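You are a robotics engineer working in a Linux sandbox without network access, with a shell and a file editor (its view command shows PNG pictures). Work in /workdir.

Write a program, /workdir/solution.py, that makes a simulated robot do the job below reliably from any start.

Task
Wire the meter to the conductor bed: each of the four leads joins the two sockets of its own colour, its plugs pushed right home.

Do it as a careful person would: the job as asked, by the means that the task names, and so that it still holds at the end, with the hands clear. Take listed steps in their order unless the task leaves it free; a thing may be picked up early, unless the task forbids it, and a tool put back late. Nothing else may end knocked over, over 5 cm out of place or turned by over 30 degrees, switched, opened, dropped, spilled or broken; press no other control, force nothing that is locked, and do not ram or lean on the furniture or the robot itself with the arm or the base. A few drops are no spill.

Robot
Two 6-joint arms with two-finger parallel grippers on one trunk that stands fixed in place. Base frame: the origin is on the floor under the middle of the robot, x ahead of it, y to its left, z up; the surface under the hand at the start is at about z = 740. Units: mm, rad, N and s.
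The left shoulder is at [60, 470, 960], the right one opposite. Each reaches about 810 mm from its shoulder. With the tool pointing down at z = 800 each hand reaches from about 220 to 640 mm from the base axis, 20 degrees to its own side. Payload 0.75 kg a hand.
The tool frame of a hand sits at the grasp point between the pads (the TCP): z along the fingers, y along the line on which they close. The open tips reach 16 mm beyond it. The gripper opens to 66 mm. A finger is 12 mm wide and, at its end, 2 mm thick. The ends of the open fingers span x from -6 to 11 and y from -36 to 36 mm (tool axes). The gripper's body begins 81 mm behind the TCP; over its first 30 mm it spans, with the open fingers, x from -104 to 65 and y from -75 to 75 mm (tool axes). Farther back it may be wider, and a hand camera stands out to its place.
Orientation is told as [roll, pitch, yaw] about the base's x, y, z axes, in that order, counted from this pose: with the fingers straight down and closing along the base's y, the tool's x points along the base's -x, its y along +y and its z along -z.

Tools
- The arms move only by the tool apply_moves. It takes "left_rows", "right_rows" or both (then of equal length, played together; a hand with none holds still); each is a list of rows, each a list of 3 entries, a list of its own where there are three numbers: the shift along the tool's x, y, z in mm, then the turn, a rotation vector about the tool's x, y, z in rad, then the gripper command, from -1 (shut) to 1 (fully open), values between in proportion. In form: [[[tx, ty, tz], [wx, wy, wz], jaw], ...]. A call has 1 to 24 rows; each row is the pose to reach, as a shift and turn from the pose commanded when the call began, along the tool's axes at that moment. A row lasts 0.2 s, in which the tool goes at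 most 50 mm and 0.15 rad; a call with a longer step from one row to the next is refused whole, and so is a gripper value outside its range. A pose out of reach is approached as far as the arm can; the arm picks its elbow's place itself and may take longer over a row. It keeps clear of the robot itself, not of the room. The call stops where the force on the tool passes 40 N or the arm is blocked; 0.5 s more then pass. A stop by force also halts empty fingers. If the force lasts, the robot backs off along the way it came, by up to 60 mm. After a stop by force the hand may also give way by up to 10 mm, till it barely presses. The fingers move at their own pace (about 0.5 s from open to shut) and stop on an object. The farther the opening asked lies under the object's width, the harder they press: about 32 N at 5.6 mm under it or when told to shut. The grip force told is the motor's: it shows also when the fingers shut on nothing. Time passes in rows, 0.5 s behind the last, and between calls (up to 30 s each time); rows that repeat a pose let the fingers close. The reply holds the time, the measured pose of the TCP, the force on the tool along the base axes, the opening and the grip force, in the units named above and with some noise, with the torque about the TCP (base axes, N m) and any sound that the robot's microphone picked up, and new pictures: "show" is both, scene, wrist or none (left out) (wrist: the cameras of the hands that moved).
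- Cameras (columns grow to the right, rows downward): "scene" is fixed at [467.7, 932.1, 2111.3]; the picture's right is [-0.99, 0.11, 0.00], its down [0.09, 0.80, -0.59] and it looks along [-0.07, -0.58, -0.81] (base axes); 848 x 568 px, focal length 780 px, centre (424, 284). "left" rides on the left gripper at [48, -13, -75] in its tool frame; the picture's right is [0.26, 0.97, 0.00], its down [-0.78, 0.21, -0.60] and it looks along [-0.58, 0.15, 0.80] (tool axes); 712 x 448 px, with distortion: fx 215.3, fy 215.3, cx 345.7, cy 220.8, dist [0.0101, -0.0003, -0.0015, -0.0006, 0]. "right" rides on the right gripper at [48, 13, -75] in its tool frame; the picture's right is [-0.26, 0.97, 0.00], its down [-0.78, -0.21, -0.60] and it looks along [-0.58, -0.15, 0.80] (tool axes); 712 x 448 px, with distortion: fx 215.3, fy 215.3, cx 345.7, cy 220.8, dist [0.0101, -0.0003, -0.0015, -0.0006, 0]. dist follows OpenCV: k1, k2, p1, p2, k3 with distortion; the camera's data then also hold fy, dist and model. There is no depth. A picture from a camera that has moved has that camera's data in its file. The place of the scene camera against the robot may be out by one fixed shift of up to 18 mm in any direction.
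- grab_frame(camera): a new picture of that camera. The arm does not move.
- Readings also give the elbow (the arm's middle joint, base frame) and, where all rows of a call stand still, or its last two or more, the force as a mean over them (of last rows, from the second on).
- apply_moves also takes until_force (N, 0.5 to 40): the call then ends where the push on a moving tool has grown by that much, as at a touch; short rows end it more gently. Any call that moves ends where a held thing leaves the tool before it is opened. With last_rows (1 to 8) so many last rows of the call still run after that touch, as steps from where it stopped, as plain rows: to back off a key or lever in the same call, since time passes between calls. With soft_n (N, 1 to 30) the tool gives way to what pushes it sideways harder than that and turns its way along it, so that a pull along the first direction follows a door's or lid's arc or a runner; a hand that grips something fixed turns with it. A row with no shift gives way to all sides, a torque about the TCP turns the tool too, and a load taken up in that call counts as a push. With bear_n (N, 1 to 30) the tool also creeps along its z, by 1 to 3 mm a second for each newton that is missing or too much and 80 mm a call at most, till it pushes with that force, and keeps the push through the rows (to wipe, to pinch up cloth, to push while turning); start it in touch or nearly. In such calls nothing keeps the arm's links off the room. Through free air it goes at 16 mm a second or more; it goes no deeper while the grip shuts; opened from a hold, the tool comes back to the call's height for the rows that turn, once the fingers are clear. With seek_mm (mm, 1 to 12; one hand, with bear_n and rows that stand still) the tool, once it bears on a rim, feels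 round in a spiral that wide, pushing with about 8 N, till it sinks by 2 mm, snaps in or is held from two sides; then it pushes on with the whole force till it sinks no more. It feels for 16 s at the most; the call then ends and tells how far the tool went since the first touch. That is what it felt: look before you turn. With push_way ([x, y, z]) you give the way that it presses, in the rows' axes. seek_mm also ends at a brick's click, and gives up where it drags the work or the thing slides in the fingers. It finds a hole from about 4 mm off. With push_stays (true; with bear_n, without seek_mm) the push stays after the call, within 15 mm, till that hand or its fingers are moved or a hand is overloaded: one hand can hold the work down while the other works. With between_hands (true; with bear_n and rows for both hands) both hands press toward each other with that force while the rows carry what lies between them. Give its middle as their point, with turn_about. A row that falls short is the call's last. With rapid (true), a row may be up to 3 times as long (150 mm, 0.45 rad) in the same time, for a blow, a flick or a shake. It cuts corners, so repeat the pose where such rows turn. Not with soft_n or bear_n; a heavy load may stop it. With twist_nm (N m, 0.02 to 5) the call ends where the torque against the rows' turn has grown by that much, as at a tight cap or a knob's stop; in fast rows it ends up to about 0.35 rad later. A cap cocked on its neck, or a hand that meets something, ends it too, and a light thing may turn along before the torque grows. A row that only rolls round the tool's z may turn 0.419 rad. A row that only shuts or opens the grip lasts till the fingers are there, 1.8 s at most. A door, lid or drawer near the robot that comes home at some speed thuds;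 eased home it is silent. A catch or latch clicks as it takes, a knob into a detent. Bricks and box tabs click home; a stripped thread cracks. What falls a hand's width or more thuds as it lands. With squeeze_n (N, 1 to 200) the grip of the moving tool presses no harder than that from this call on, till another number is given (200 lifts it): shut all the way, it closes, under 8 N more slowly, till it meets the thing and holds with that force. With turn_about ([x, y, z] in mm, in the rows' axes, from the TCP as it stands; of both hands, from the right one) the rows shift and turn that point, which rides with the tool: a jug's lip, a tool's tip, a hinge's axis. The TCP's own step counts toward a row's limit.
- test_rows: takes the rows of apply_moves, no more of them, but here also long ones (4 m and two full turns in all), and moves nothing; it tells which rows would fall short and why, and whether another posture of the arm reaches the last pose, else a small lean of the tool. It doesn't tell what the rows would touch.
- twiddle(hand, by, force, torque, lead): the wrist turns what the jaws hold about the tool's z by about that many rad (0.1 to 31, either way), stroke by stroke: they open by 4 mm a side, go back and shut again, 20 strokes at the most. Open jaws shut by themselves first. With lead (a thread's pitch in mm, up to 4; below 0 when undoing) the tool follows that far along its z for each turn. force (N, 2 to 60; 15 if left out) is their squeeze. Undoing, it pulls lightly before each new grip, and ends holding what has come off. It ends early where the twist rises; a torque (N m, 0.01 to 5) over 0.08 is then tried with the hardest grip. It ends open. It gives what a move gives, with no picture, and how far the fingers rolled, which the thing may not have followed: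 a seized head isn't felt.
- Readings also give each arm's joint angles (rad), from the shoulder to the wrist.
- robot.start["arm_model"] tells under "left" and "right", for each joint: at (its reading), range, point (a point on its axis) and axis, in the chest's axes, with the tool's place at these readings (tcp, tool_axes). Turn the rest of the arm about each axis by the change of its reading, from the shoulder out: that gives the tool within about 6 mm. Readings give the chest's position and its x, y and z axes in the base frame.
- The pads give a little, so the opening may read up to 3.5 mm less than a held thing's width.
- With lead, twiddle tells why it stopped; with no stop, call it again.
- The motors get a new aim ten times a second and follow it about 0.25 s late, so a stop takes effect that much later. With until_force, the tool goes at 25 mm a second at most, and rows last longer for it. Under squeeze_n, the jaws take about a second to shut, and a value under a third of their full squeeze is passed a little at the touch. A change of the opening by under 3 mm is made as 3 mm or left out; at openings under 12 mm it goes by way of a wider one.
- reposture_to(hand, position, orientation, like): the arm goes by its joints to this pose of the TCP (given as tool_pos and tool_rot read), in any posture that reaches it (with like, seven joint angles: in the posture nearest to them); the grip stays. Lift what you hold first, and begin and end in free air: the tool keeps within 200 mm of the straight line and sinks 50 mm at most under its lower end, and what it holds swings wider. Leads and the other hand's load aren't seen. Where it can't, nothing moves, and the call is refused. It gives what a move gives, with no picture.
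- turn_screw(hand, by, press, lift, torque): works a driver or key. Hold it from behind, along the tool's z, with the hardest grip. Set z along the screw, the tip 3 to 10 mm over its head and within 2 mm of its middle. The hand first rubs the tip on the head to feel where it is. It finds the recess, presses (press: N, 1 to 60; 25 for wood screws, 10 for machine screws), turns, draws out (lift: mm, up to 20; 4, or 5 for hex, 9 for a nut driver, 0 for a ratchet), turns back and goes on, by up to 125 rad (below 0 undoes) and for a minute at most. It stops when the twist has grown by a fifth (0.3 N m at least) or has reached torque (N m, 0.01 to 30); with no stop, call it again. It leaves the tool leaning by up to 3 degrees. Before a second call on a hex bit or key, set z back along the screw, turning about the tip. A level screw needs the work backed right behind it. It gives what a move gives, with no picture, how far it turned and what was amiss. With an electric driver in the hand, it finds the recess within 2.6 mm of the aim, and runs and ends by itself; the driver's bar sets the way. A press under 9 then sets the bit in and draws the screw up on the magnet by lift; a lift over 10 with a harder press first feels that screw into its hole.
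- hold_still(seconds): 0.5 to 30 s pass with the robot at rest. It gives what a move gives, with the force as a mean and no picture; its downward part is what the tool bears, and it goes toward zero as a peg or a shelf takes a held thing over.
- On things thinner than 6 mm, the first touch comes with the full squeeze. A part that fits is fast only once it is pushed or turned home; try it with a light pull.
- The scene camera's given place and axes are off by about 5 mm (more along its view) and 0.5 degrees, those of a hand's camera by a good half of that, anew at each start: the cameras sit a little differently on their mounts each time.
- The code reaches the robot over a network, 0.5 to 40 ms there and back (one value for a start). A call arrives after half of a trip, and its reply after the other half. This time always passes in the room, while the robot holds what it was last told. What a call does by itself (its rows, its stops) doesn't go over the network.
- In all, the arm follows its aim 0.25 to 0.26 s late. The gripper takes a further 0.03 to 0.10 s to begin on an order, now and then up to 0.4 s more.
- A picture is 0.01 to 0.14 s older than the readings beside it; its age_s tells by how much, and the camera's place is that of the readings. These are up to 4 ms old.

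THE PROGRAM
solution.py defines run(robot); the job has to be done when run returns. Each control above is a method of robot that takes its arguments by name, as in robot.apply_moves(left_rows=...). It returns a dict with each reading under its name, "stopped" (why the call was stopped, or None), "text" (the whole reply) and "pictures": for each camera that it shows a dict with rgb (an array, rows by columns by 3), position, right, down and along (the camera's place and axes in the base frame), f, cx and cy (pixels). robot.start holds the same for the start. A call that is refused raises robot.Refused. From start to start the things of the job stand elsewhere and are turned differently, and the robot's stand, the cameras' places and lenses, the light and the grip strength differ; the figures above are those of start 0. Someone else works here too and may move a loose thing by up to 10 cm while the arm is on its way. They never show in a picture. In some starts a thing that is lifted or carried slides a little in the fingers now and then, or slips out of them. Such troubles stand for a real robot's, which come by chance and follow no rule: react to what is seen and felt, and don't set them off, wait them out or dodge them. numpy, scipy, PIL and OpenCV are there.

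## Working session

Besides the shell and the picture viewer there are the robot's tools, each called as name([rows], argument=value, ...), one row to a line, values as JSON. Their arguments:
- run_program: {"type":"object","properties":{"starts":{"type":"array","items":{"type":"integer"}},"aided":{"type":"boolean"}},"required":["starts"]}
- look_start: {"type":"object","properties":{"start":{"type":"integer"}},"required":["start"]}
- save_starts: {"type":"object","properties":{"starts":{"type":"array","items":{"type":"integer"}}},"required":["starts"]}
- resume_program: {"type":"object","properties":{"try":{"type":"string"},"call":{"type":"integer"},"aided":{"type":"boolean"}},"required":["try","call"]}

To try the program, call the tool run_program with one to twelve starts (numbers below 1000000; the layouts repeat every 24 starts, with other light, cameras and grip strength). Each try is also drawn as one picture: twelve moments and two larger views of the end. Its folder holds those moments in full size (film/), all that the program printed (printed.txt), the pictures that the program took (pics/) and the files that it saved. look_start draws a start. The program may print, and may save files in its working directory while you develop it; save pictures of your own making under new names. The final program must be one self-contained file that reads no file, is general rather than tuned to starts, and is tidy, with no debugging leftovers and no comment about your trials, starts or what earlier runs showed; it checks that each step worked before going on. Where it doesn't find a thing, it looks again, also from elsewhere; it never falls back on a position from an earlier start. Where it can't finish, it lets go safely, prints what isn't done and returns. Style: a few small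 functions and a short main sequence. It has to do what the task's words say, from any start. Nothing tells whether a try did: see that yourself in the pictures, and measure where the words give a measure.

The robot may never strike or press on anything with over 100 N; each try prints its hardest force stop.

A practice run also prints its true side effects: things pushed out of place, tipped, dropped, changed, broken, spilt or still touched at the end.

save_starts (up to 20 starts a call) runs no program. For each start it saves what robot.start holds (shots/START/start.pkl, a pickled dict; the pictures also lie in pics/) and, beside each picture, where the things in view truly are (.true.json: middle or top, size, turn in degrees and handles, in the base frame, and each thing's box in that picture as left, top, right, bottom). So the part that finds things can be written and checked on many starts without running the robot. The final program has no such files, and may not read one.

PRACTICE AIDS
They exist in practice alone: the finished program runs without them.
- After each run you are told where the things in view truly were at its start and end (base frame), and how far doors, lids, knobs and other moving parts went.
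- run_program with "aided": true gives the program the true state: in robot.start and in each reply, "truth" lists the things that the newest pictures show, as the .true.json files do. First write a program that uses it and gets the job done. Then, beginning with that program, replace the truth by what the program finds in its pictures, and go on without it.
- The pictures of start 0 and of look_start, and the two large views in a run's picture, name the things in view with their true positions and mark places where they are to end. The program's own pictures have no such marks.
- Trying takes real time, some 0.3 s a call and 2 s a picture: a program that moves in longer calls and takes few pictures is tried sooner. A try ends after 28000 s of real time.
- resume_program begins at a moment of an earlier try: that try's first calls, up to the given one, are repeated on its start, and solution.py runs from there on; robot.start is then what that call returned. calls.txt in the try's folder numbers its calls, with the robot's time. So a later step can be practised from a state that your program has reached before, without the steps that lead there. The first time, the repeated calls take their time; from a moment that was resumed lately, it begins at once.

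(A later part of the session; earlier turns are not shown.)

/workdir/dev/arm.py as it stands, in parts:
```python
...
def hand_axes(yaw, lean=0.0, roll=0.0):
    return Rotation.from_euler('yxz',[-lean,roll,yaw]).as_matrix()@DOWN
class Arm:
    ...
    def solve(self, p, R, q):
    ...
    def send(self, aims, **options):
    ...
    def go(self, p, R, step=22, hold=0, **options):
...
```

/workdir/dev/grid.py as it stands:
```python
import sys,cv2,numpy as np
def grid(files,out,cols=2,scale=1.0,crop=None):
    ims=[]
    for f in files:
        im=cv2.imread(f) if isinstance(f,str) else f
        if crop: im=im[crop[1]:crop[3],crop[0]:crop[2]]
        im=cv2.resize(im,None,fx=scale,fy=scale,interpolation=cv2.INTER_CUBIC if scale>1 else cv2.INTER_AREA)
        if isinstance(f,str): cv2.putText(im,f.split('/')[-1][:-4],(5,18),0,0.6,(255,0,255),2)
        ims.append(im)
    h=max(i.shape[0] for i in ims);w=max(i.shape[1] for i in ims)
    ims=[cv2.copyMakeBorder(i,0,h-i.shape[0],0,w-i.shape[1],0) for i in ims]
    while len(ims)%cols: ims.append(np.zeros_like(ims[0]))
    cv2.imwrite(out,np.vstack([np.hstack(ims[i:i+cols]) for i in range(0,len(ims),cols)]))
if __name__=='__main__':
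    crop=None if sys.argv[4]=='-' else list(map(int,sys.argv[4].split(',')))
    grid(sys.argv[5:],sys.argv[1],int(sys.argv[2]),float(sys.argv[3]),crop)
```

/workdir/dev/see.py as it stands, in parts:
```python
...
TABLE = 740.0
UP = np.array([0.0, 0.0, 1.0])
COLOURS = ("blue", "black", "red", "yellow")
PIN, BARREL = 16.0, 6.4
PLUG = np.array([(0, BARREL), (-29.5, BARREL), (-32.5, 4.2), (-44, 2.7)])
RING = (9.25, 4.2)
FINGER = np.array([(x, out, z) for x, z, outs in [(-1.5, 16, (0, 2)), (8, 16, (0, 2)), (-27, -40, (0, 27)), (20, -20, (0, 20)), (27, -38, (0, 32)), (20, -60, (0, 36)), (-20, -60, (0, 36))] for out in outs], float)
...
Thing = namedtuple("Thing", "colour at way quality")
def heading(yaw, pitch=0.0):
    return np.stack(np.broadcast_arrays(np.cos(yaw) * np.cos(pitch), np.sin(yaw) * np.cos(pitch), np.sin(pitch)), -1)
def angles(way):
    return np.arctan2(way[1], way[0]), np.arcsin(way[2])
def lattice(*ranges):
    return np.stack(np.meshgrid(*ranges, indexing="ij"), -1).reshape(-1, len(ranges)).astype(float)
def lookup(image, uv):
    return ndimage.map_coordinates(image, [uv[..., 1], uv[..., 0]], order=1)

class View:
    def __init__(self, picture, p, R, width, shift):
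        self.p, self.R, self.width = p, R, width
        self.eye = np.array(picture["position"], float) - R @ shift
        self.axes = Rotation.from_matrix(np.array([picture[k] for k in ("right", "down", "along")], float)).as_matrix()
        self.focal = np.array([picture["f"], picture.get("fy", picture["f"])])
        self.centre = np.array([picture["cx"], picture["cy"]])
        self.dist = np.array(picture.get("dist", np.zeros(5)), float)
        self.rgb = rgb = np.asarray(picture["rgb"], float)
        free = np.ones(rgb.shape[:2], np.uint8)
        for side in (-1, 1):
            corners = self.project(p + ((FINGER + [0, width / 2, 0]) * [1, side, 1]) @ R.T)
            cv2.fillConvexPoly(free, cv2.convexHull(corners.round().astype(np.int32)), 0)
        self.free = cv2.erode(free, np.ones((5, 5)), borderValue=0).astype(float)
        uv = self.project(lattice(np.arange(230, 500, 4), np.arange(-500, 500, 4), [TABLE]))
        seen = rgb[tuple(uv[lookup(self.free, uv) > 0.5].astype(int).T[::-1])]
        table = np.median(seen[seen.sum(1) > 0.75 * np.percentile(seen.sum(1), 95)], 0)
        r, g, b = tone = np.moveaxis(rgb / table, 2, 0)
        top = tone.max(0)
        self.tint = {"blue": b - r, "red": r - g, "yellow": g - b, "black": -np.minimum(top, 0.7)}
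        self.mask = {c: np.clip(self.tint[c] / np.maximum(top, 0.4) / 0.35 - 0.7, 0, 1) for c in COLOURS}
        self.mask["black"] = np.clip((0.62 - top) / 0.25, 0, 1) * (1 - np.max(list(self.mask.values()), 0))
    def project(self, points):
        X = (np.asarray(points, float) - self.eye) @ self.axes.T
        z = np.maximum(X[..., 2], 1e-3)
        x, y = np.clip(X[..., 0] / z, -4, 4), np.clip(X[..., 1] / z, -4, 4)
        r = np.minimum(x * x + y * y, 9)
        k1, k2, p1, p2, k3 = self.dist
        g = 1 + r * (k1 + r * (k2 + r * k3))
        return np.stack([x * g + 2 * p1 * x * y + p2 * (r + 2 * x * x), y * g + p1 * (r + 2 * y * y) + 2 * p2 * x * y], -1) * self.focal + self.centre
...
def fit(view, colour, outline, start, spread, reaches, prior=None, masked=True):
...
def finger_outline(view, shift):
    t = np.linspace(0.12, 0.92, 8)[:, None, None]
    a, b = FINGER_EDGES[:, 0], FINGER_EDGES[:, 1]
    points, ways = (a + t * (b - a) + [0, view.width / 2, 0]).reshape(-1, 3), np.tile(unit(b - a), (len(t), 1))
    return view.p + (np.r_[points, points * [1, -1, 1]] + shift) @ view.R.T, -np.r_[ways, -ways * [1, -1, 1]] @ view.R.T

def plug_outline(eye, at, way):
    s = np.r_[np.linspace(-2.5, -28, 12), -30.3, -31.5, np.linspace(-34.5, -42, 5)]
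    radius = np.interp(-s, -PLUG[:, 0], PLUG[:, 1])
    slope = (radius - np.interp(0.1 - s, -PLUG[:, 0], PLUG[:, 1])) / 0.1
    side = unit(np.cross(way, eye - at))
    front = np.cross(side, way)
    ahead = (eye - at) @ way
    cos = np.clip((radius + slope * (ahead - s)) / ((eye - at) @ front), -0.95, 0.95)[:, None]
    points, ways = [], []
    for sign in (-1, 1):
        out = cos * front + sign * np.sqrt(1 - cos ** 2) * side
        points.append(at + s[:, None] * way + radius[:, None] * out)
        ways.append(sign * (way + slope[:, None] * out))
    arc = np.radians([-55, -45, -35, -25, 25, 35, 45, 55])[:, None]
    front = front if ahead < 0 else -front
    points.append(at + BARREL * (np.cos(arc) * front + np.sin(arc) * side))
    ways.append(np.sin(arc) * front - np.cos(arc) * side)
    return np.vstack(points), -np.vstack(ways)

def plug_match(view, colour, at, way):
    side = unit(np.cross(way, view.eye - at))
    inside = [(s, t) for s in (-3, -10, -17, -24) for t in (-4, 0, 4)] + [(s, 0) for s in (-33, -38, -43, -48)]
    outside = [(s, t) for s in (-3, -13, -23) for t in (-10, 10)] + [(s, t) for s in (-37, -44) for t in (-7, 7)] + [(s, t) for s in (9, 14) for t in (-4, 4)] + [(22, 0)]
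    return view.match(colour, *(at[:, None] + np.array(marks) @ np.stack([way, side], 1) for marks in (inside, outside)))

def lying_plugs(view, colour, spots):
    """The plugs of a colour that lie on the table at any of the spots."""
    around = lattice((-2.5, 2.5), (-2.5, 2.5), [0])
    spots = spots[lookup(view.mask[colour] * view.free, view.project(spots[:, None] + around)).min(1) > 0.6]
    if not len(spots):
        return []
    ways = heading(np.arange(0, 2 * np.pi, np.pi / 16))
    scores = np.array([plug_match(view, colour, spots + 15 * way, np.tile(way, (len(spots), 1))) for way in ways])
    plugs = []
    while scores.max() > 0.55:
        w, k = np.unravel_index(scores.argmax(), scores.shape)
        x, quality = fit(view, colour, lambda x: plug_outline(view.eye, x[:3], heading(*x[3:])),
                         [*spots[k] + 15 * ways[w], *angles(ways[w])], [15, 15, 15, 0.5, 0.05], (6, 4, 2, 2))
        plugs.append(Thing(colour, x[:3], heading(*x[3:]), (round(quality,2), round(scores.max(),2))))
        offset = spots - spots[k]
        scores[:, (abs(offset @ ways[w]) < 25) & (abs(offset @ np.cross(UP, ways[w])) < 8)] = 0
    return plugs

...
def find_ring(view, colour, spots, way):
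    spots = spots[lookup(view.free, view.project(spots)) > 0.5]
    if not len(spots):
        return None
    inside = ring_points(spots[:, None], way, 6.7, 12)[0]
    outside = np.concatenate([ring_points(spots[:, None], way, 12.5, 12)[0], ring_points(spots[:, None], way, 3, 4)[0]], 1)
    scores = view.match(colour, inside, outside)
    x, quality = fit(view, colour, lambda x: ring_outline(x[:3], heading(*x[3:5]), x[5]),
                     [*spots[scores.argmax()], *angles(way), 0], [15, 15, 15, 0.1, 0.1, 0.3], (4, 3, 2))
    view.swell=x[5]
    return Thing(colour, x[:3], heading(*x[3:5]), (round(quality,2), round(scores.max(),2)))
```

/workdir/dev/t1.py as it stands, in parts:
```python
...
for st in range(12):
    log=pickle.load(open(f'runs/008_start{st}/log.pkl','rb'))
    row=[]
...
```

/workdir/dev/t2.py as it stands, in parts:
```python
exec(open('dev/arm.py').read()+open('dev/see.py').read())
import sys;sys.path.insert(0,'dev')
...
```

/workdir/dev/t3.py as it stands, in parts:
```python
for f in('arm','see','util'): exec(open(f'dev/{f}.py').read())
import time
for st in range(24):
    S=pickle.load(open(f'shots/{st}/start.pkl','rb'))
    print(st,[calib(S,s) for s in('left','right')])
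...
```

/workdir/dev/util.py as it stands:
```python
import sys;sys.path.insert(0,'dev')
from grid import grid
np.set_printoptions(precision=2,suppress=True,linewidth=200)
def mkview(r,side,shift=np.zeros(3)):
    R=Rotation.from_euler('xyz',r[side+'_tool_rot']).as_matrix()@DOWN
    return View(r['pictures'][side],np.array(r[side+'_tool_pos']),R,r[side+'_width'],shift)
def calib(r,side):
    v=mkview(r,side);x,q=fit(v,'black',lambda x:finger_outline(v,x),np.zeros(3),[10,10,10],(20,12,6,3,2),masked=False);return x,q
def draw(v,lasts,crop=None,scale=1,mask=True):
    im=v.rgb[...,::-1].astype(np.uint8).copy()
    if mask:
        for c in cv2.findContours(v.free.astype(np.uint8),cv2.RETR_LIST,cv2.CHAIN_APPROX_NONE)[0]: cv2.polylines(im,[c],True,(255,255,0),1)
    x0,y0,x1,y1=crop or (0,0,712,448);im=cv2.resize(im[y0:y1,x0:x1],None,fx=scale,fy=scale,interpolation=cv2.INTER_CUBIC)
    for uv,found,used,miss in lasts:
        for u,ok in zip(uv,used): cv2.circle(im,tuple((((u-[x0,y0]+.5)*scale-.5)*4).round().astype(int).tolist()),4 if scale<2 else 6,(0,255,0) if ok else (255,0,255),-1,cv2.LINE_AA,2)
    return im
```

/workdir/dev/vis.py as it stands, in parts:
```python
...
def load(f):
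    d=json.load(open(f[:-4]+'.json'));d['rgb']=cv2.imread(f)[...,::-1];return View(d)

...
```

View /workdir/view/a.png

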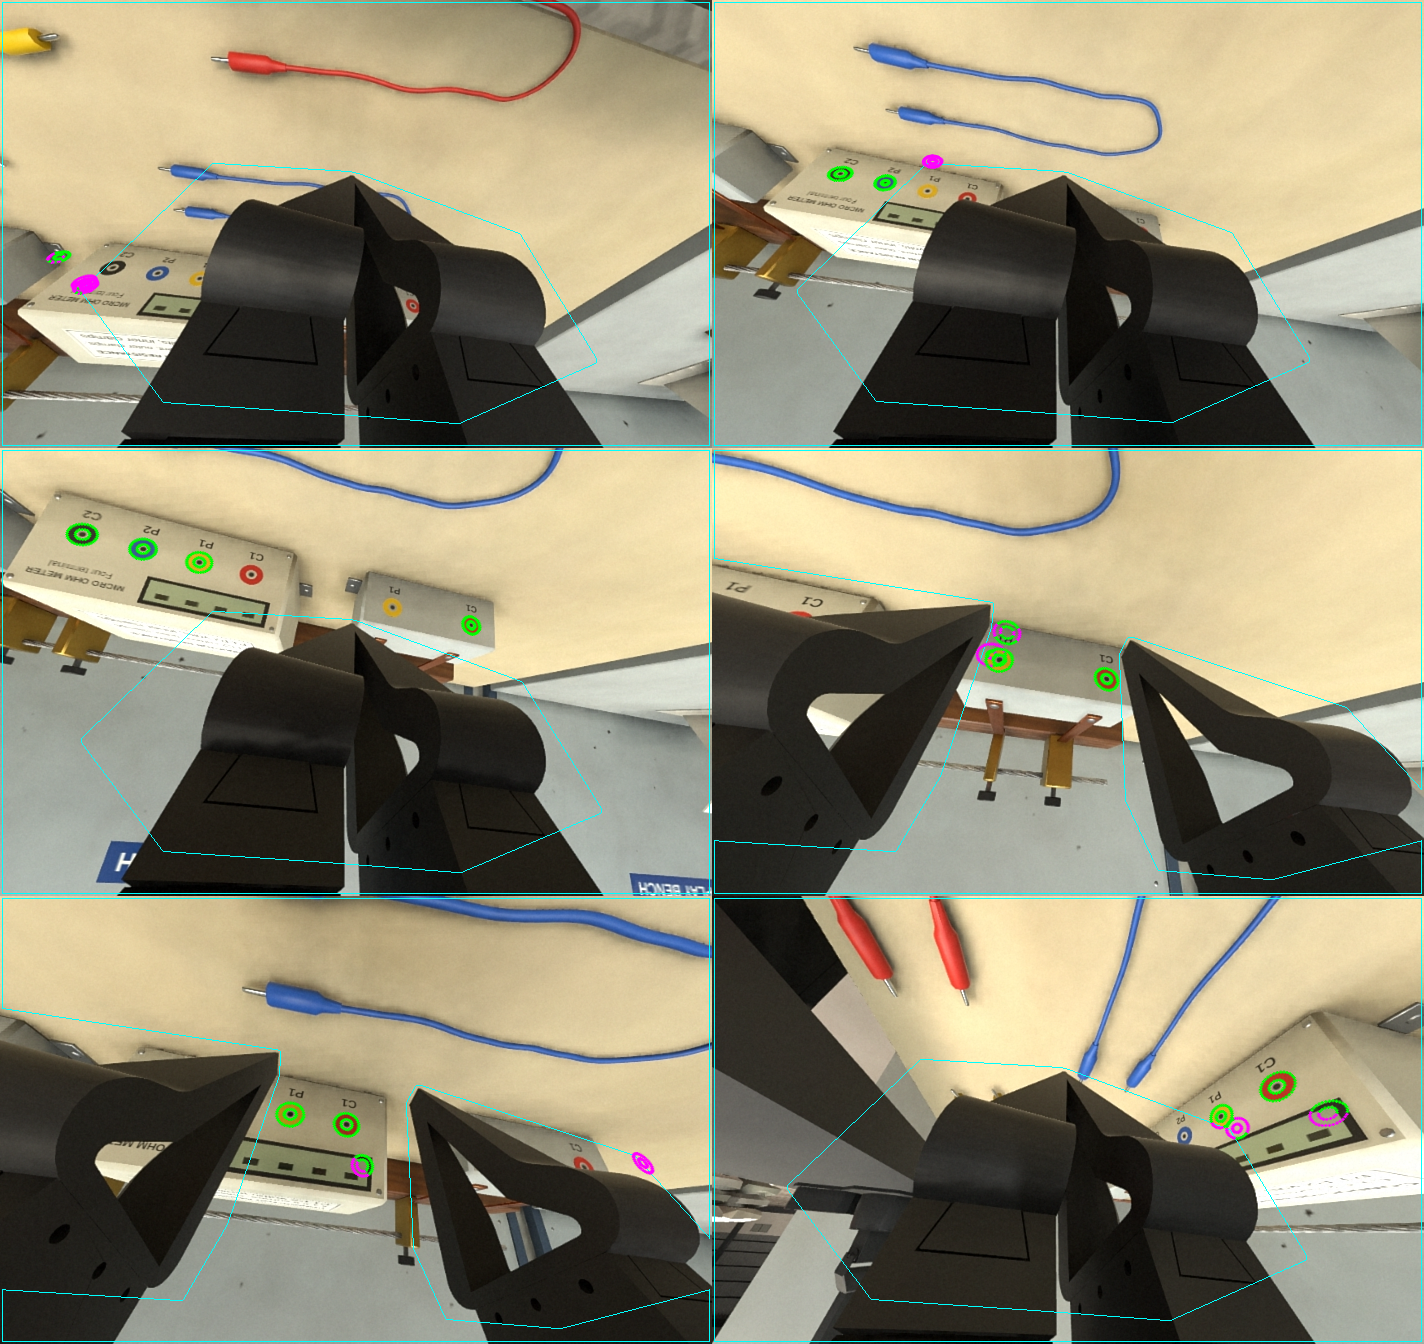

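```bash
cd /workdir && cat > dev/t4.py <<'E'
for f in('arm','see','util'): exec(open(f'dev/{f}.py').read())
G=lattice(np.arange(-40,42,1),np.arange(0,46,1),[16,12,8,0,-8,-16,-24,-32,-40,-48,-56,-64]);acc=np.zeros((2,2,2,len(G)));n=np.zeros((2,2,2,1))
for st in range(0,12,2):
    S=pickle.load(open(f'shots/{st}/start.pkl','rb'));L=pickle.load(open(f'runs/008_start{st}/log.pkl','rb'))
    sh={s:calib(S,s)[0] for s in('left','right')}
    for side,r in L:
        v=mkview(r,side,sh[side]);br=np.clip(v.tint['black']*-1,0,1)
        for k,s in enumerate((-1,1)):
            uv=v.project(v.p+((G+[0,v.width/2,0])*[1,s,1])@v.R.T);i=(int(side=='left'),k,int(v.width>30))
            acc[i]+=lookup(br,uv)>0.6;n[i]+=1
occ=((acc/n).max((0,1,2))<0.35).reshape(82,46,12)
ims=[]
for k,z in enumerate([16,12,8,0,-8,-16,-24,-32,-40,-48,-56,-64]):
    im=cv2.resize(occ[:,:,k].T.astype(np.uint8)*160,None,fx=5,fy=5,interpolation=0);im=np.dstack([im]*3)
    for x in range(-40,42,10): cv2.line(im,((x+40)*5+2,0),((x+40)*5+2,230),(0,255,0) if x==0 else (90,60,0))
    for y in range(0,46,10): cv2.line(im,(0,y*5+2),(410,y*5+2),(90,60,0))
    cv2.putText(im,str(z),(5,220),0,.7,(255,0,255),2);ims.append(im)
grid(ims,'view/a.png',3,1)
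E
python3 dev/t4.py
```

```text
(no output)
```

View /workdir/view/a.png

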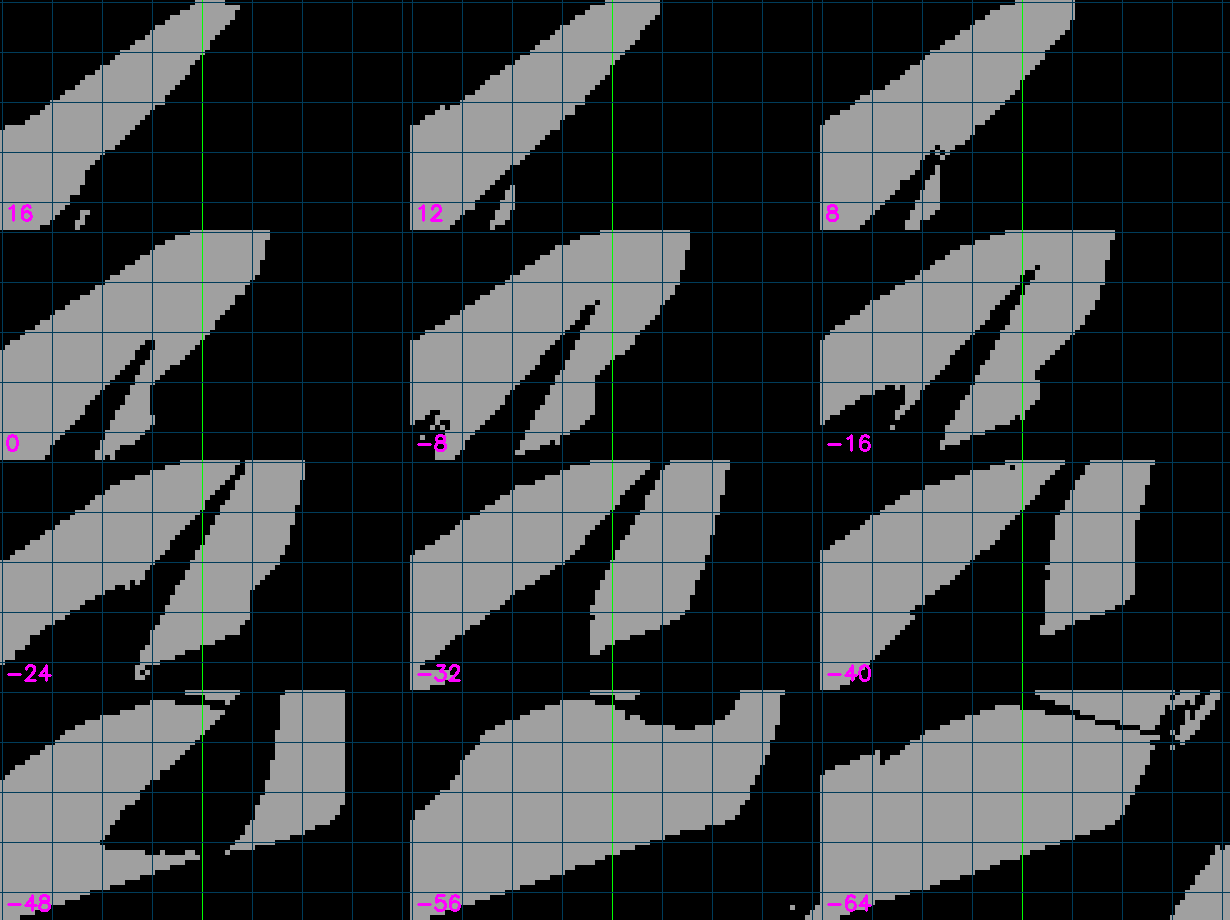

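```bash
cd /workdir && python3 - <<'E'
import re
s=open('dev/see.py').read()
s=re.sub(r'FINGER = np.array\(.*\n','FINGER = np.array([(-1.5, 0, 16), (7.5, 0, 16), (7.5, 2, 16), (-4, 0, -24), (20, 0, -24), (17, 18, -24), (-30, 8, -48), (27, 0, -44), (25, 26, -46), (-30, 36, -60), (36, 0, -62), (20, 26, -66), (-30, 0, -80)])\n',s)
s=s.replace("ways.append(np.sin(arc) * front - np.cos(arc) * side)","ways.append((np.sin(arc) * front - np.cos(arc) * side) * np.sign(-ahead))")
s=s.replace("return np.vstack(points), -np.vstack(ways)","return np.vstack(points), np.vstack(ways)")
s=s.replace("RING = (9.25, 4.2)","RING = (10.5, 4.75)").replace("way, 6.7, 12","way, 7.6, 12").replace("way, 12.5, 12","way, 14, 12").replace("way, 3, 4","way, 3.3, 4")
s=s.replace("(round(quality,2), round(scores.max(),2))","np.array([quality,scores.max()])").replace("plugs.append(Thing(","view.lasts.append(view.last);plugs.append(Thing(").replace("self.p, self.R, self.width = p, R, width","self.p, self.R, self.width = p, R, width;self.lasts=[]")
open('dev/see.py','w').write(s)
E
cat > dev/t3.py <<'E'
for f in('arm','see','util'): exec(open(f'dev/{f}.py').read())
import time
st=int(sys.argv[1]);k=int(sys.argv[2])
S=pickle.load(open(f'shots/{st}/start.pkl','rb'));L=pickle.load(open(f'runs/008_start{st}/log.pkl','rb'))
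print([(t['name'][:3],t['centre']) for t in L[0][1]['truth'] if 'plug' in t['name']])
ims=[]
for side,r in L[k:k+6]:
    t=time.time();v=mkview(r,side,calib(S,side)[0])
    for c in COLOURS:
        for p in lying_plugs(v,c,lattice(np.arange(195,540,2),np.arange(-450,450,2),[746.5])): print(p.colour,p.at-8*p.way,p.way,p.quality);
        ring=find_ring(v,c,lattice([490,520,550],np.arange(-400,400,2),np.arange(765,806,2)),heading(0))
        if ring.quality[1]>0.5: print('  ring',*ring,round(v.swell,2));v.lasts.append(v.last)
    print(time.time()-t)
    ims.append(draw(v,v.lasts))
grid(ims,'view/a.png',2,1)
E
python3 dev/t3.py 0 0
```

```text
[('blu', [389.0, 11.0, 746.0]), ('blu', [443.0, 14.0, 746.0]), ('red', [222.0, 70.0, 746.0]), ('red', [276.0, 78.0, 746.0]), ('bla', [412.0, -182.0, 746.0]), ('bla', [453.0, -215.0, 746.0]), ('yel', [249.0, -94.0, 746.0]), ('yel', [300.0, -77.0, 746.0])]
blue [404.19   1.5  731.72] [ 0.07 -1.    0.04] [1.   0.97]
blue [463.98   5.31 729.79] [ 0.07 -1.    0.03] [1.   0.95]
  ring blue [548.97 -31.77 771.52] [ 0.99 -0.02 -0.13] [1.   0.98] 0.78
  ring black [512.5  -54.07 797.08] [ 1.    0.01 -0.01] [1.   0.97] -0.26
red [279.09  74.54 742.48] [ 0.17 -0.99  0.01] [1.   0.97]
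red [276.86 101.81 741.39] [ 0.    1.   -0.01] [0.35 0.58]
yellow [308.84 -81.88 746.4 ] [-0.38  0.93  0.01] [0.72 0.79]
1.0484764575958252
blue [398.5    4.2  739.47] [ 0.07 -1.    0.04] [1.   0.98]
blue [458.84   5.22 734.43] [ 0.07 -1.    0.03] [1.   0.98]
blue [402.11  31.1  733.4 ] [0.12 0.99 0.01] [0.48 0.57]
  ring blue [540.31 -29.41 777.77] [ 0.99  0.05 -0.12] [1.   0.98] 0.8
  ring black [513.31 -55.59 797.89] [ 1.    0.01 -0.01] [1. 1.] -0.27
  ring red [532.93  75.55 778.57] [ 1.    0.05 -0.01] [0.92 0.51] 0.33
  ring yellow [515.79  34.69 793.03] [ 1.    0.01 -0.04] [1.   0.95] -0.03
0.8122167587280273
  ring blue [519.88 -14.84 792.44] [ 1.    0.04 -0.03] [0.94 0.99] 0.01
  ring black [514.88 -55.81 797.09] [ 1.  0. -0.] [1.   0.98] -0.2
  ring red [514.01  81.8  792.78] [ 1.    0.02 -0.02] [1. 1.] -0.03
  ring yellow [514.91  35.27 793.82] [ 1.    0.02 -0.02] [1. 1.] -0.0
0.6881258487701416
  ring red [512.81 327.38 786.72] [ 1.    0.03 -0.02] [1. 1.] 0.03
  ring yellow [514.48 234.15 788.88] [ 1.    0.03 -0.01] [1. 1.] -0.03
0.5778079032897949
blue [446.61  13.92 744.14] [ 0.09 -1.   -0.  ] [1. 1.]
  ring red [513.27  75.6  787.22] [ 1.    0.02 -0.01] [1. 1.] 0.01
  ring yellow [515.15  29.03 787.73] [ 1.    0.02 -0.01] [1. 1.] 0.01
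0.6279125213623047
blue [452.33   2.45 732.6 ] [ 0.05 -1.    0.05] [1.   0.96]
blue [393.34   0.32 735.62] [ 0.07 -1.    0.04] [1.  0.8]
  ring blue [513.32  -9.17 788.3 ] [1.   0.02 0.02] [0.92 0.52] 0.53
red [275.68  76.29 749.77] [ 0.12 -0.99 -0.06] [1.   0.92]
red [222.01  66.42 749.44] [ 0.13 -0.99 -0.03] [1.  0.9]
  ring red [510.98  84.81 787.15] [ 1.    0.01 -0.04] [1. 1.] -0.01
  ring yellow [513.9   37.04 786.34] [ 1.    0.02 -0.04] [1. 1.] 0.01
0.8558058738708496
```

View /workdir/view/a.png

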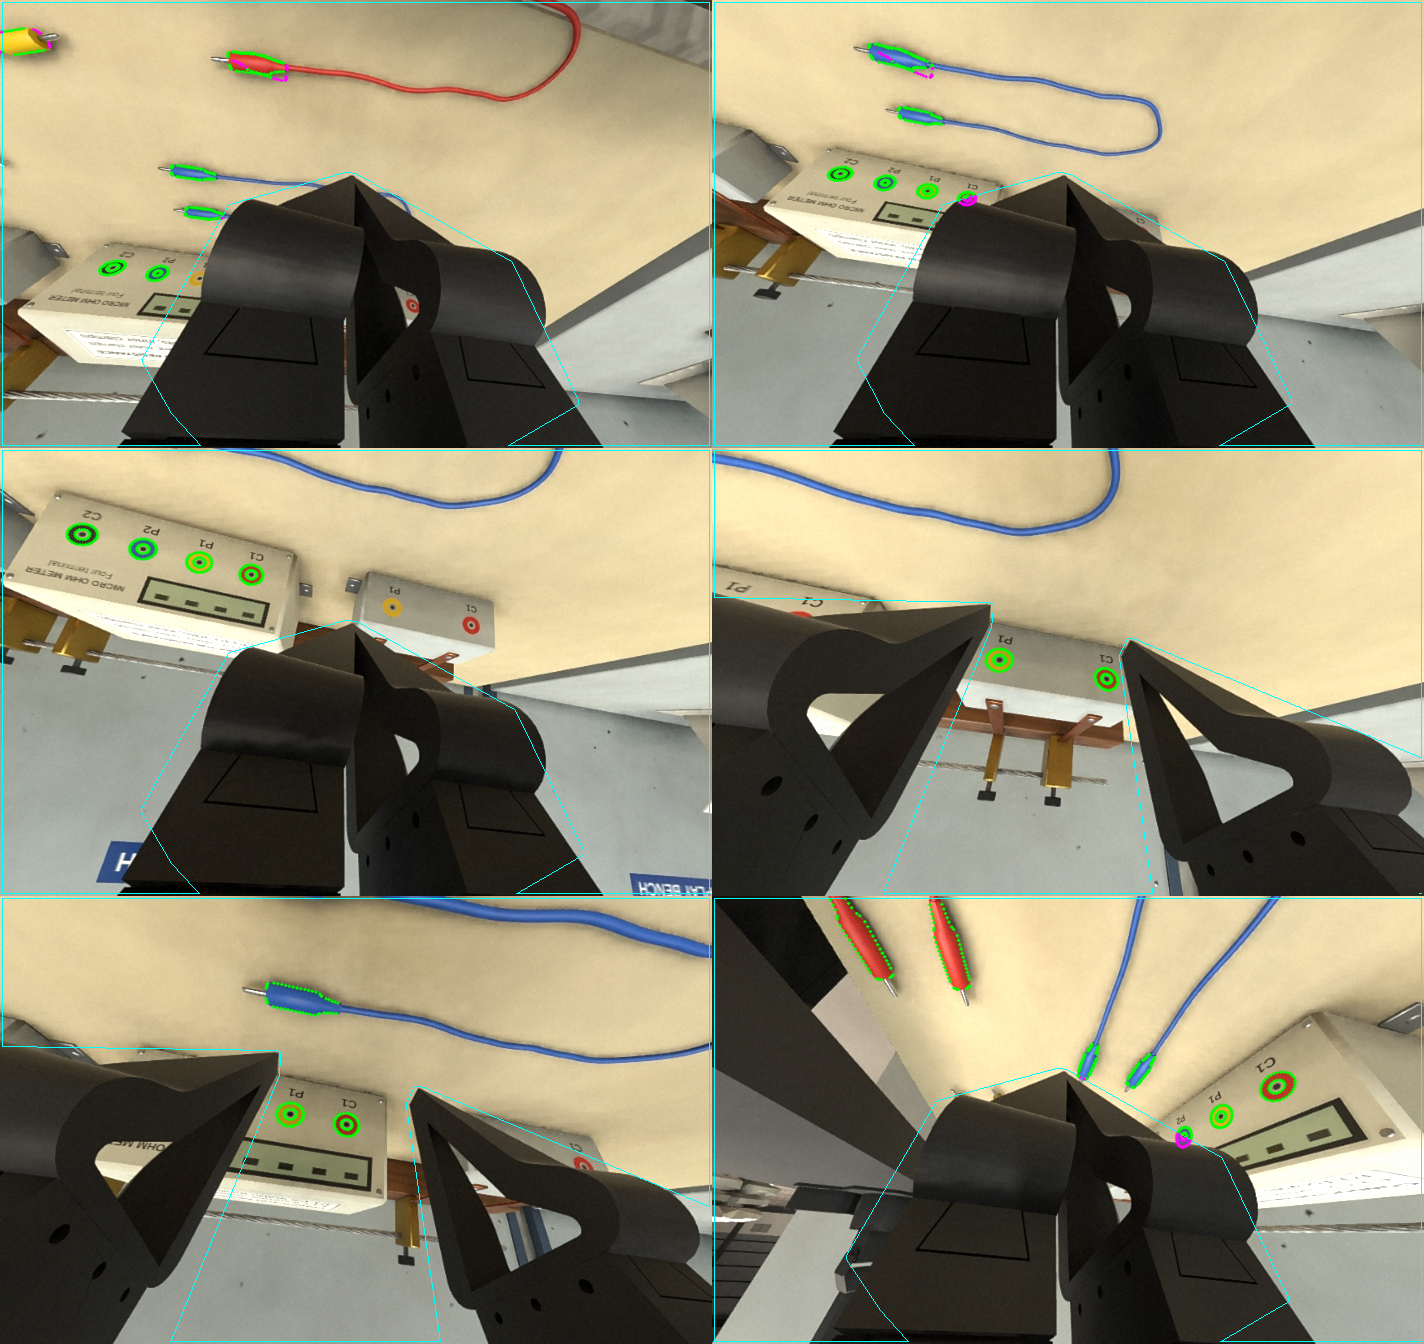

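```bash
cd /workdir
python3 - <<'E'
s=open('dev/see.py').read()
s=s.replace('''self.tint = {"blue": b - r,''','''self.tint = {"blue": b - 1.3 * r,''')
s=s.replace('''/ 0.35 - 0.7, 0, 1) for c in COLOURS}''','''/ 0.35 - 0.65, 0, 1) for c in COLOURS}''')
s=s.replace("np.radians([-55, -45, -35, -25, 25, 35, 45, 55])","np.radians(np.linspace(-50, 50, 9))")
s+='''
LEAN = np.radians(22)
GRIP = np.array([0.9, 0.0, 11.8])
BEHIND = 18.0
def pin_way(lean): return np.array([-np.cos(lean), 0, np.sin(lean)])

def held_plug(view, colour):
    tries = lattice(np.arange(4, 32, 2), np.arange(-4, 9, 2), np.radians(np.arange(-30, 31, 5)))
    ways = np.array([pin_way(LEAN + t) for t in tries[:, 2]])
    places = GRIP + tries[:, :1] * ways - tries[:, 1:2] * UP
    scores = plug_match(view, colour, view.p + places @ view.R.T, ways @ view.R.T)
    k = scores.argmax()
    def pose(x):
        way = pin_way(LEAN + x[3]) + [0, x[4], 0]
        return view.p + view.R @ (GRIP + x[0] * way + [0, x[1], -x[2]]), view.R @ way
    x, quality = fit(view, colour, lambda x: plug_outline(view.eye, *pose(x)), [tries[k, 0], 0, *tries[k, 1:], 0],
                     [8, 1, 2, 0.15, 0.03], (5, 3, 2, 2), prior=[BEHIND, 0, 0, 0, 0])
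    view.lasts.append(view.last);view.held=x
    return Thing(colour, *pose(x), np.array([quality,scores.max()]))
'''
open('dev/see.py','w').write(s)
E
cat > dev/exp_common.py <<'E'
LOGF=open('log.txt','w');PICS=[]
def log(*a):
    print(*a,file=LOGF,flush=True)
np.set_printoptions(precision=2,suppress=True,linewidth=220)
def snap(v,name,crop=None,scale=1):
    cv2.imwrite(f'v{len(PICS):02d}_{name}.png',draw(v,v.lasts,crop,scale));PICS.append(name)
def draw(v,lasts,crop=None,scale=1,mask=True):
    im=v.rgb[...,::-1].astype(np.uint8).copy()
    x0,y0,x1,y1=crop or (0,0,712,448);im=cv2.resize(im[y0:y1,x0:x1],None,fx=scale,fy=scale,interpolation=cv2.INTER_CUBIC)
    for uv,found,used,miss in lasts:
        for u,ok in zip(uv,used): cv2.circle(im,tuple((((u-[x0,y0]+.5)*scale-.5)*4).round().astype(int).tolist()),4,(0,255,0) if ok else (255,0,255),-1,cv2.LINE_AA,2)
    return im
CROP=(270,70,430,300)
def view_of(a):
    return View(a.reply['pictures'][a.side],a.p,a.R,a.width,a.shift)
def look(a,p,R,**k):
    a.go(p,R,hold=1,show='wrist',**k);return view_of(a)
def state(a,tag=''):
    r=a.reply;log('   ',tag,'p',a.p,'F',r[a.side+'_force'],'T',r[a.side+'_ft_torque'],'w',a.width,r['stopped'],[l for l in r['text'].split('\n') if 'ound' in l or 'seek' in l or 'felt' in l or 'touch' in l])
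def truth(a,colour):
    return [(t['centre'],t['tilt']) for t in a.reply.get('truth',[]) if t['name'].startswith(colour) and 'plug' in t['name']]
def setup(robot):
    arms=[Arm(robot,'left'),Arm(robot,'right')]
    for a in arms:
        a.shift=np.zeros(3);v=view_of(a);a.shift,q=fit(v,'black',lambda x:finger_outline(v,x),np.zeros(3),[10,10,10],(20,12,6,3,2),masked=False);log(a.side,a.shift,q)
    return arms
def pick(a,plug,roll=0):
    a.jaw=28
    for up in(45,14):
        R=hand_axes(angles(plug.way)[0],LEAN,roll);p=plug.at-BEHIND*plug.way-R@GRIP
        if up==45: p[2]=TABLE+18
        v=look(a,p+UP*up,R)
        c=plug.at-15*plug.way
        found=[f for f in lying_plugs(v,plug.colour,c+lattice(np.arange(-24,25,2),np.arange(-24,25,2),[0])) if f.quality[0]>.5]
        plug=max(found,key=lambda f:f.quality[0]);log('hover',up,*plug);snap(v,'hover',CROP,2)
    R=hand_axes(angles(plug.way)[0],LEAN,roll);p=plug.at-BEHIND*plug.way-R@GRIP
    a.go(p-2*UP,R,step=5,hold=1);state(a,f'down {a.p-p}')
    a.jaw=0;a.send([a.aim]*3);state(a,'shut')
    v=look(a,a.p+50*UP,R);h=held_plug(v,plug.colour);log('held',v.held,h.quality);snap(v,'held',CROP,2)
    return h
def aim_at(a,v,held,ring,gap,roll,offset=(0,0,0)):
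    way=v.R.T@held.way;tip=v.R.T@(held.at+PIN*held.way-v.p)
    R=hand_axes(*angles(ring.way)[:1],np.arctan2(way[2],-way[0])+angles(ring.way)[1],roll)
    return ring.at-gap*ring.way+offset-R@tip,R
def measure(a,colour,ring,tag,span=16):
    v=view_of(a);held=held_plug(v,colour)
    new=find_ring(v,colour,ring.at+lattice([0],np.arange(-span,span+1,1.5),np.arange(-span,span+1,1.5)),ring.way);v.lasts.append(v.last);snap(v,tag,CROP,2)
    log(tag,'held',v.held,held.quality,'ring',new.at,new.way,new.quality,round(v.swell,2),'tip-ring',held.at+PIN*held.way-new.at,'way',held.way,truth(a,colour))
    return v,held,new
E
cat > dev/e1.py <<'E'
def run(robot):
    arms=setup(robot);a,b=arms
    b.jaw=0;b.go([320,-340,960],hand_axes(0));a.jaw=0
    v=look(a,[400,170,900],hand_axes(0,np.radians(40)))
    ring=find_ring(v,'red',lattice([490,520,550],np.arange(0,150,2),np.arange(765,806,2)),heading(0));log('ring',*ring)
    v=look(a,[280,150,900],hand_axes(0))
    plugs=[p for p in lying_plugs(v,'red',lattice(np.arange(195,540,2),np.arange(-450,450,2),[746.5])) if p.quality[0]>.7];log(plugs)
    plug=max(plugs,key=lambda p:p.at[0]);plug=plug._replace(at=v.eye+(plug.at-v.eye)*(746.5-v.eye[2])/(plug.at[2]-v.eye[2]))
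    held=pick(a,plug);v=view_of(a);roll=np.radians(-10)
    ring=ring._replace(at=ring.at*[1,1,0]+[0,0,786])
    for gap in(60,30,12,4):
        look(a,*aim_at(a,v,held,ring,gap,roll),step=22 if gap>50 else 6)
        v,held,new=measure(a,'red',ring,f'gap{gap}')
        if new.quality[0]>.6: ring=new
    for gap in(-2,-8,-14,-20,-26,-32,-40):
        a.go(*aim_at(a,v,held,ring,gap,roll),step=3,hold=2,show='wrist') if gap==-2 else push(a,ring.way*(last-gap))
        last=gap;state(a,gap);measure(a,'red',ring,f'push{gap}',3)
    push(a,ring.way*-18);state(a,'relax');measure(a,'red',ring,'relax',3)
    a.jaw=24;a.send([a.aim]*3,show='wrist');state(a,'open');measure(a,'red',ring,'open',3)
    look(a,a.p+[-25,0,50],a.R);snap(view_of(a),'end');log(truth(a,'red'))
def push(a,d):
    p,R,_=a.pose(a.aim);n=int(np.ceil(np.linalg.norm(d)/3))
    aims=[a.solve(p+d*k/n,R,a.aim)[0] for k in range(1,n+1)]
    a.send(aims+aims[-1:]*2,show='wrist')
E
cat > dev/mk.sh <<'E'
#!/bin/bash
cd /workdir; cat $(for f in "$@"; do echo dev/$f.py; done) > solution.py
E
chmod +x dev/mk.sh; dev/mk.sh arm see exp_common e1; python3 -c "
exec(open('dev/arm.py').read())
print(hand_axes(0,0.3,-0.3)[:,2])"
```

```text
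[ 0.29552021 -0.28232124 -0.91266781]
```

run_program(starts=[0], aided=true)

```text
start 0: the program crashed; ended at 22 s after 9 calls; force stops 0; side effects: ohm red lead b is still touched; picture: runs/009_start0/film.png
truly, at the start (base frame, mm): blue meter lead middle [406.0, 169.0, 743.0]; blue banana plug middle [389.0, 11.0, 746.0], turned 97.0 degrees; blue banana plug middle [443.0, 14.0, 746.0], turned 143.0 degrees; red meter lead middle [227.0, 230.0, 743.0]; red banana plug middle [222.0, 70.0, 746.0], turned 69.0 degrees; red banana plug middle [276.0, 78.0, 746.0], turned 88.0 degrees; black meter lead middle [337.0, -324.0, 744.0]; black banana plug middle [412.0, -182.0, 746.0], turned 54.0 degrees; black banana plug middle [453.0, -215.0, 746.0], turned -171.0 degrees; yellow meter lead middle [335.0, -230.0, 744.0]; yellow banana plug middle [249.0, -94.0, 746.0], turned -153.0 degrees; yellow banana plug middle [300.0, -77.0, 746.0], turned -158.0 degrees
truly, at the end (base frame, mm): blue meter lead middle [406.0, 169.0, 743.0]; blue banana plug middle [389.0, 11.0, 746.0], turned 97.0 degrees; blue banana plug middle [443.0, 14.0, 746.0], turned 143.0 degrees; red meter lead middle [289.0, 189.0, 758.0]; red banana plug middle [222.0, 70.0, 746.0], turned -168.0 degrees; red banana plug middle [432.0, 78.0, 791.0], turned 37.0 degrees; black meter lead middle [337.0, -324.0, 744.0]; black banana plug middle [412.0, -182.0, 746.0], turned 54.0 degrees; black banana plug middle [453.0, -215.0, 746.0], turned -171.0 degrees; yellow meter lead middle [335.0, -230.0, 744.0]; yellow banana plug middle [249.0, -94.0, 746.0], turned -153.0 degrees; yellow banana plug middle [300.0, -77.0, 746.0], turned -158.0 degrees
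Traceback (most recent call last):
  File "solution.py", line 314, in run
    v,held,new=measure(a,'red',ring,f'gap{gap}')
               ~~~~~~~^^^^^^^^^^^^^^^^^^^^^^^^^^
  File "solution.py", line 300, in measure
    log(tag,'held',v.held,held.quality,'ring',new.at,new.way,new.quality,round(v.swell,2),'tip-ring',held.at+PIN*held.way-new.at,'way',held.way,truth(a,colour))
                                              ^^^^^^
AttributeError: 'NoneType' object has no attribute 'at'
```

```bash
cd /workdir && cat runs/009_start0/log.txt; python3 dev/grid.py view/a.png 4 1 - runs/009_start0/v*.png
```

```text
left [-0.12  0.22  0.03] 0.9375
right [-0.63 -0.39  4.41] 0.75
ring red [513.51  81.88 793.91] [ 1.    0.02 -0.  ] [1. 1.]
[Thing(colour='red', at=array([225.85,  59.17, 743.66]), way=array([ 0.16, -0.99, -0.01]), quality=array([1., 1.])), Thing(colour='red', at=array([280.05,  68.08, 742.64]), way=array([ 0.17, -0.99, -0.01]), quality=array([1.  , 0.99]))]
hover 45 red [277.93  69.03 745.45] [ 0.16 -0.99 -0.02] [1.   0.99]
hover 14 red [278.55  70.19 745.94] [ 0.17 -0.99 -0.01] [0.98 1.  ]
    down [-0.49 -1.38  1.55] p [274.5  90.1 758.9] F [-1.6, 3.8, 12.6] T [0.23, 0.42, -0.3] w 28.3 None []
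    shut p [269.2  88.5 758.7] F [-5.9, 5.8, 12.2] T [0.09, 0.24, 0.02] w 11.4 None []
held [15.6   1.94 -6.19 -0.28 -0.02] [0.26 0.47]
```

View /workdir/view/a.png

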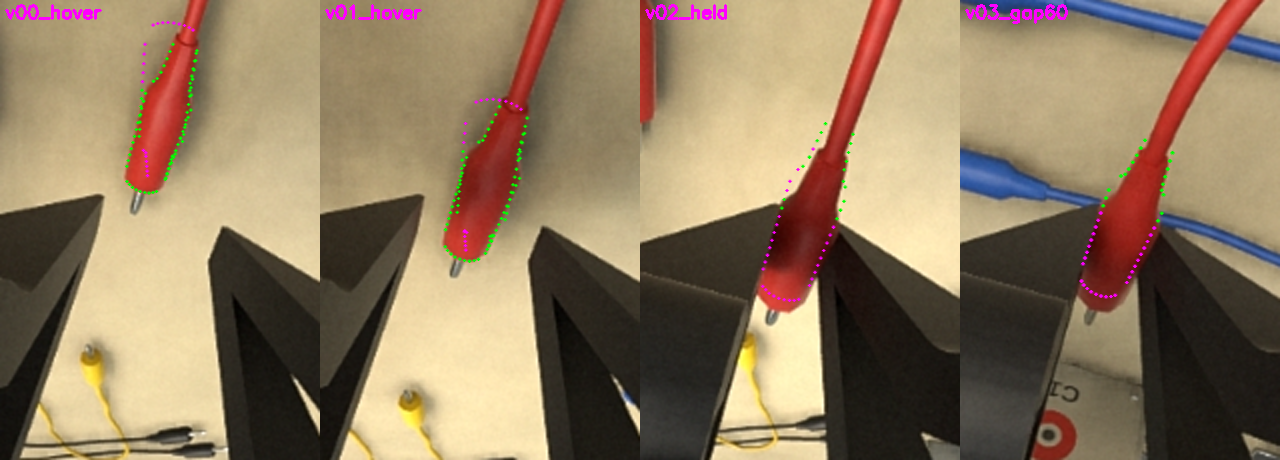

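```bash
cd /workdir && python3 - <<'E'
import re
s=open('dev/see.py').read()
s=re.sub(r'FINGER = np.array\(.*\n','FINGER = np.array([(-1.5, 0, 16), (7.5, 0, 16), (7.5, 2, 16), (-17.7, 4.8, -24), (17, 18, -24), (-30, 7.5, -48), (27, 5.5, -46), (25, 26, -46), (-30, 36, -60), (20, 26, -66), (-30, 7, -80)])\n',s)
open('dev/see.py','w').write(s)
E
cat >> dev/util.py <<'E'
import json
def loadview(f,shift,width):
    d=json.load(open(f[:-4]+'.json'));d['rgb']=cv2.imread(f)[...,::-1]
    s=-1 if 'left' in f else 1
    M=np.array([d['right'],d['down'],d['along']]);T=np.array([[.26*-s,.97,0],[-.78,-.21*s,-.6],[-.58,-.15*s,.8]])
    R=Rotation.from_matrix(M.T@T).as_matrix();p=np.array(d['position'])-R@[48,13*s,-75]
    return View(d,p,R,width,np.array(shift))
E
cat runs/009_start0/calls.txt | cut -c1-150; cat runs/009_start0/pics/009_left.json; cat > dev/t5.py <<'E'
for f in('arm','see','util'): exec(open(f'dev/{f}.py').read())
ims=[]
for f,c,w in [('runs/009_start0/pics/008_left.png','red',11.4),('runs/009_start0/pics/009_left.png','red',11.4),('runs/005_start0/pics/019_left.png','blue',11.4),('runs/009_start0/pics/003_left.png','red',0)]:
    v=loadview(f,[-.12,.22,0],w);h=held_plug(v,c);print(v.held,h.quality);ims.append(draw(v,v.lasts,(250,70,430,440),2))
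grid(ims,'view/a.png',4,1)
E
ls runs/009_start0/pics; python3 dev/t5.py
```

```text
1 3.0 s apply_moves
2 5.3 s apply_moves
3 7.7 s apply_moves
4 12.0 s apply_moves
5 13.4 s apply_moves
6 15.2 s apply_moves
7 16.5 s apply_moves
8 17.8 s apply_moves
9 21.9 s apply_moves
000_left.json
000_left.png
000_right.json
000_right.png
000_scene.json
000_scene.png
002_left.json
002_left.png
004_left.json
004_left.png
005_left.json
005_left.png
007_left.json
007_left.png
010_left.json
010_left.png
012_left.json
012_left.pngcat: runs/009_start0/pics/009_left.json: No such file or directory
Traceback (most recent call last):
  File "/workdir/dev/t5.py", line 4, in <module>
    v=loadview(f,[-.12,.22,0],w);h=held_plug(v,c);print(v.held,h.quality);ims.append(draw(v,v.lasts,(250,70,430,440),2))
  File "<string>", line 19, in loadview
FileNotFoundError: [Errno 2] No such file or directory: 'runs/009_start0/pics/008_left.json'
```

View /workdir/view/a.png

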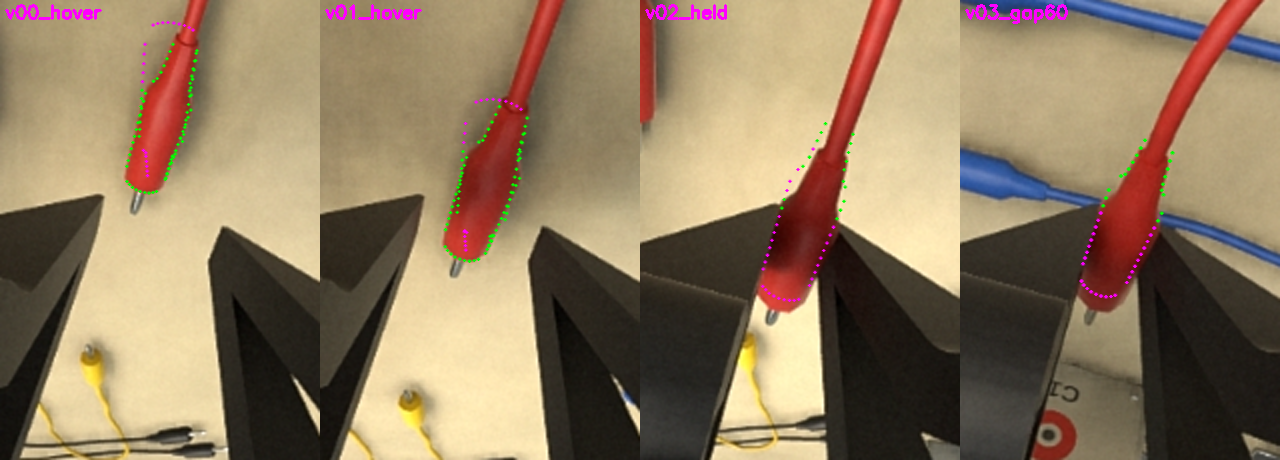

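```bash
cd /workdir && sed -i 's/008_left/010_left/; s/009_left/012_left/; s/003_left/004_left/' dev/t5.py && python3 dev/t5.py
```

```text
[17.42  0.5   0.24 -0.06  0.01] [0.85 0.79]
[17.    0.47  0.33 -0.06  0.  ] [0.89 0.77]
[10.75  0.52  2.12 -0.3   0.02] [1.   0.82]
[18.  0. -0. -0.  0.] [0.   0.11]
```

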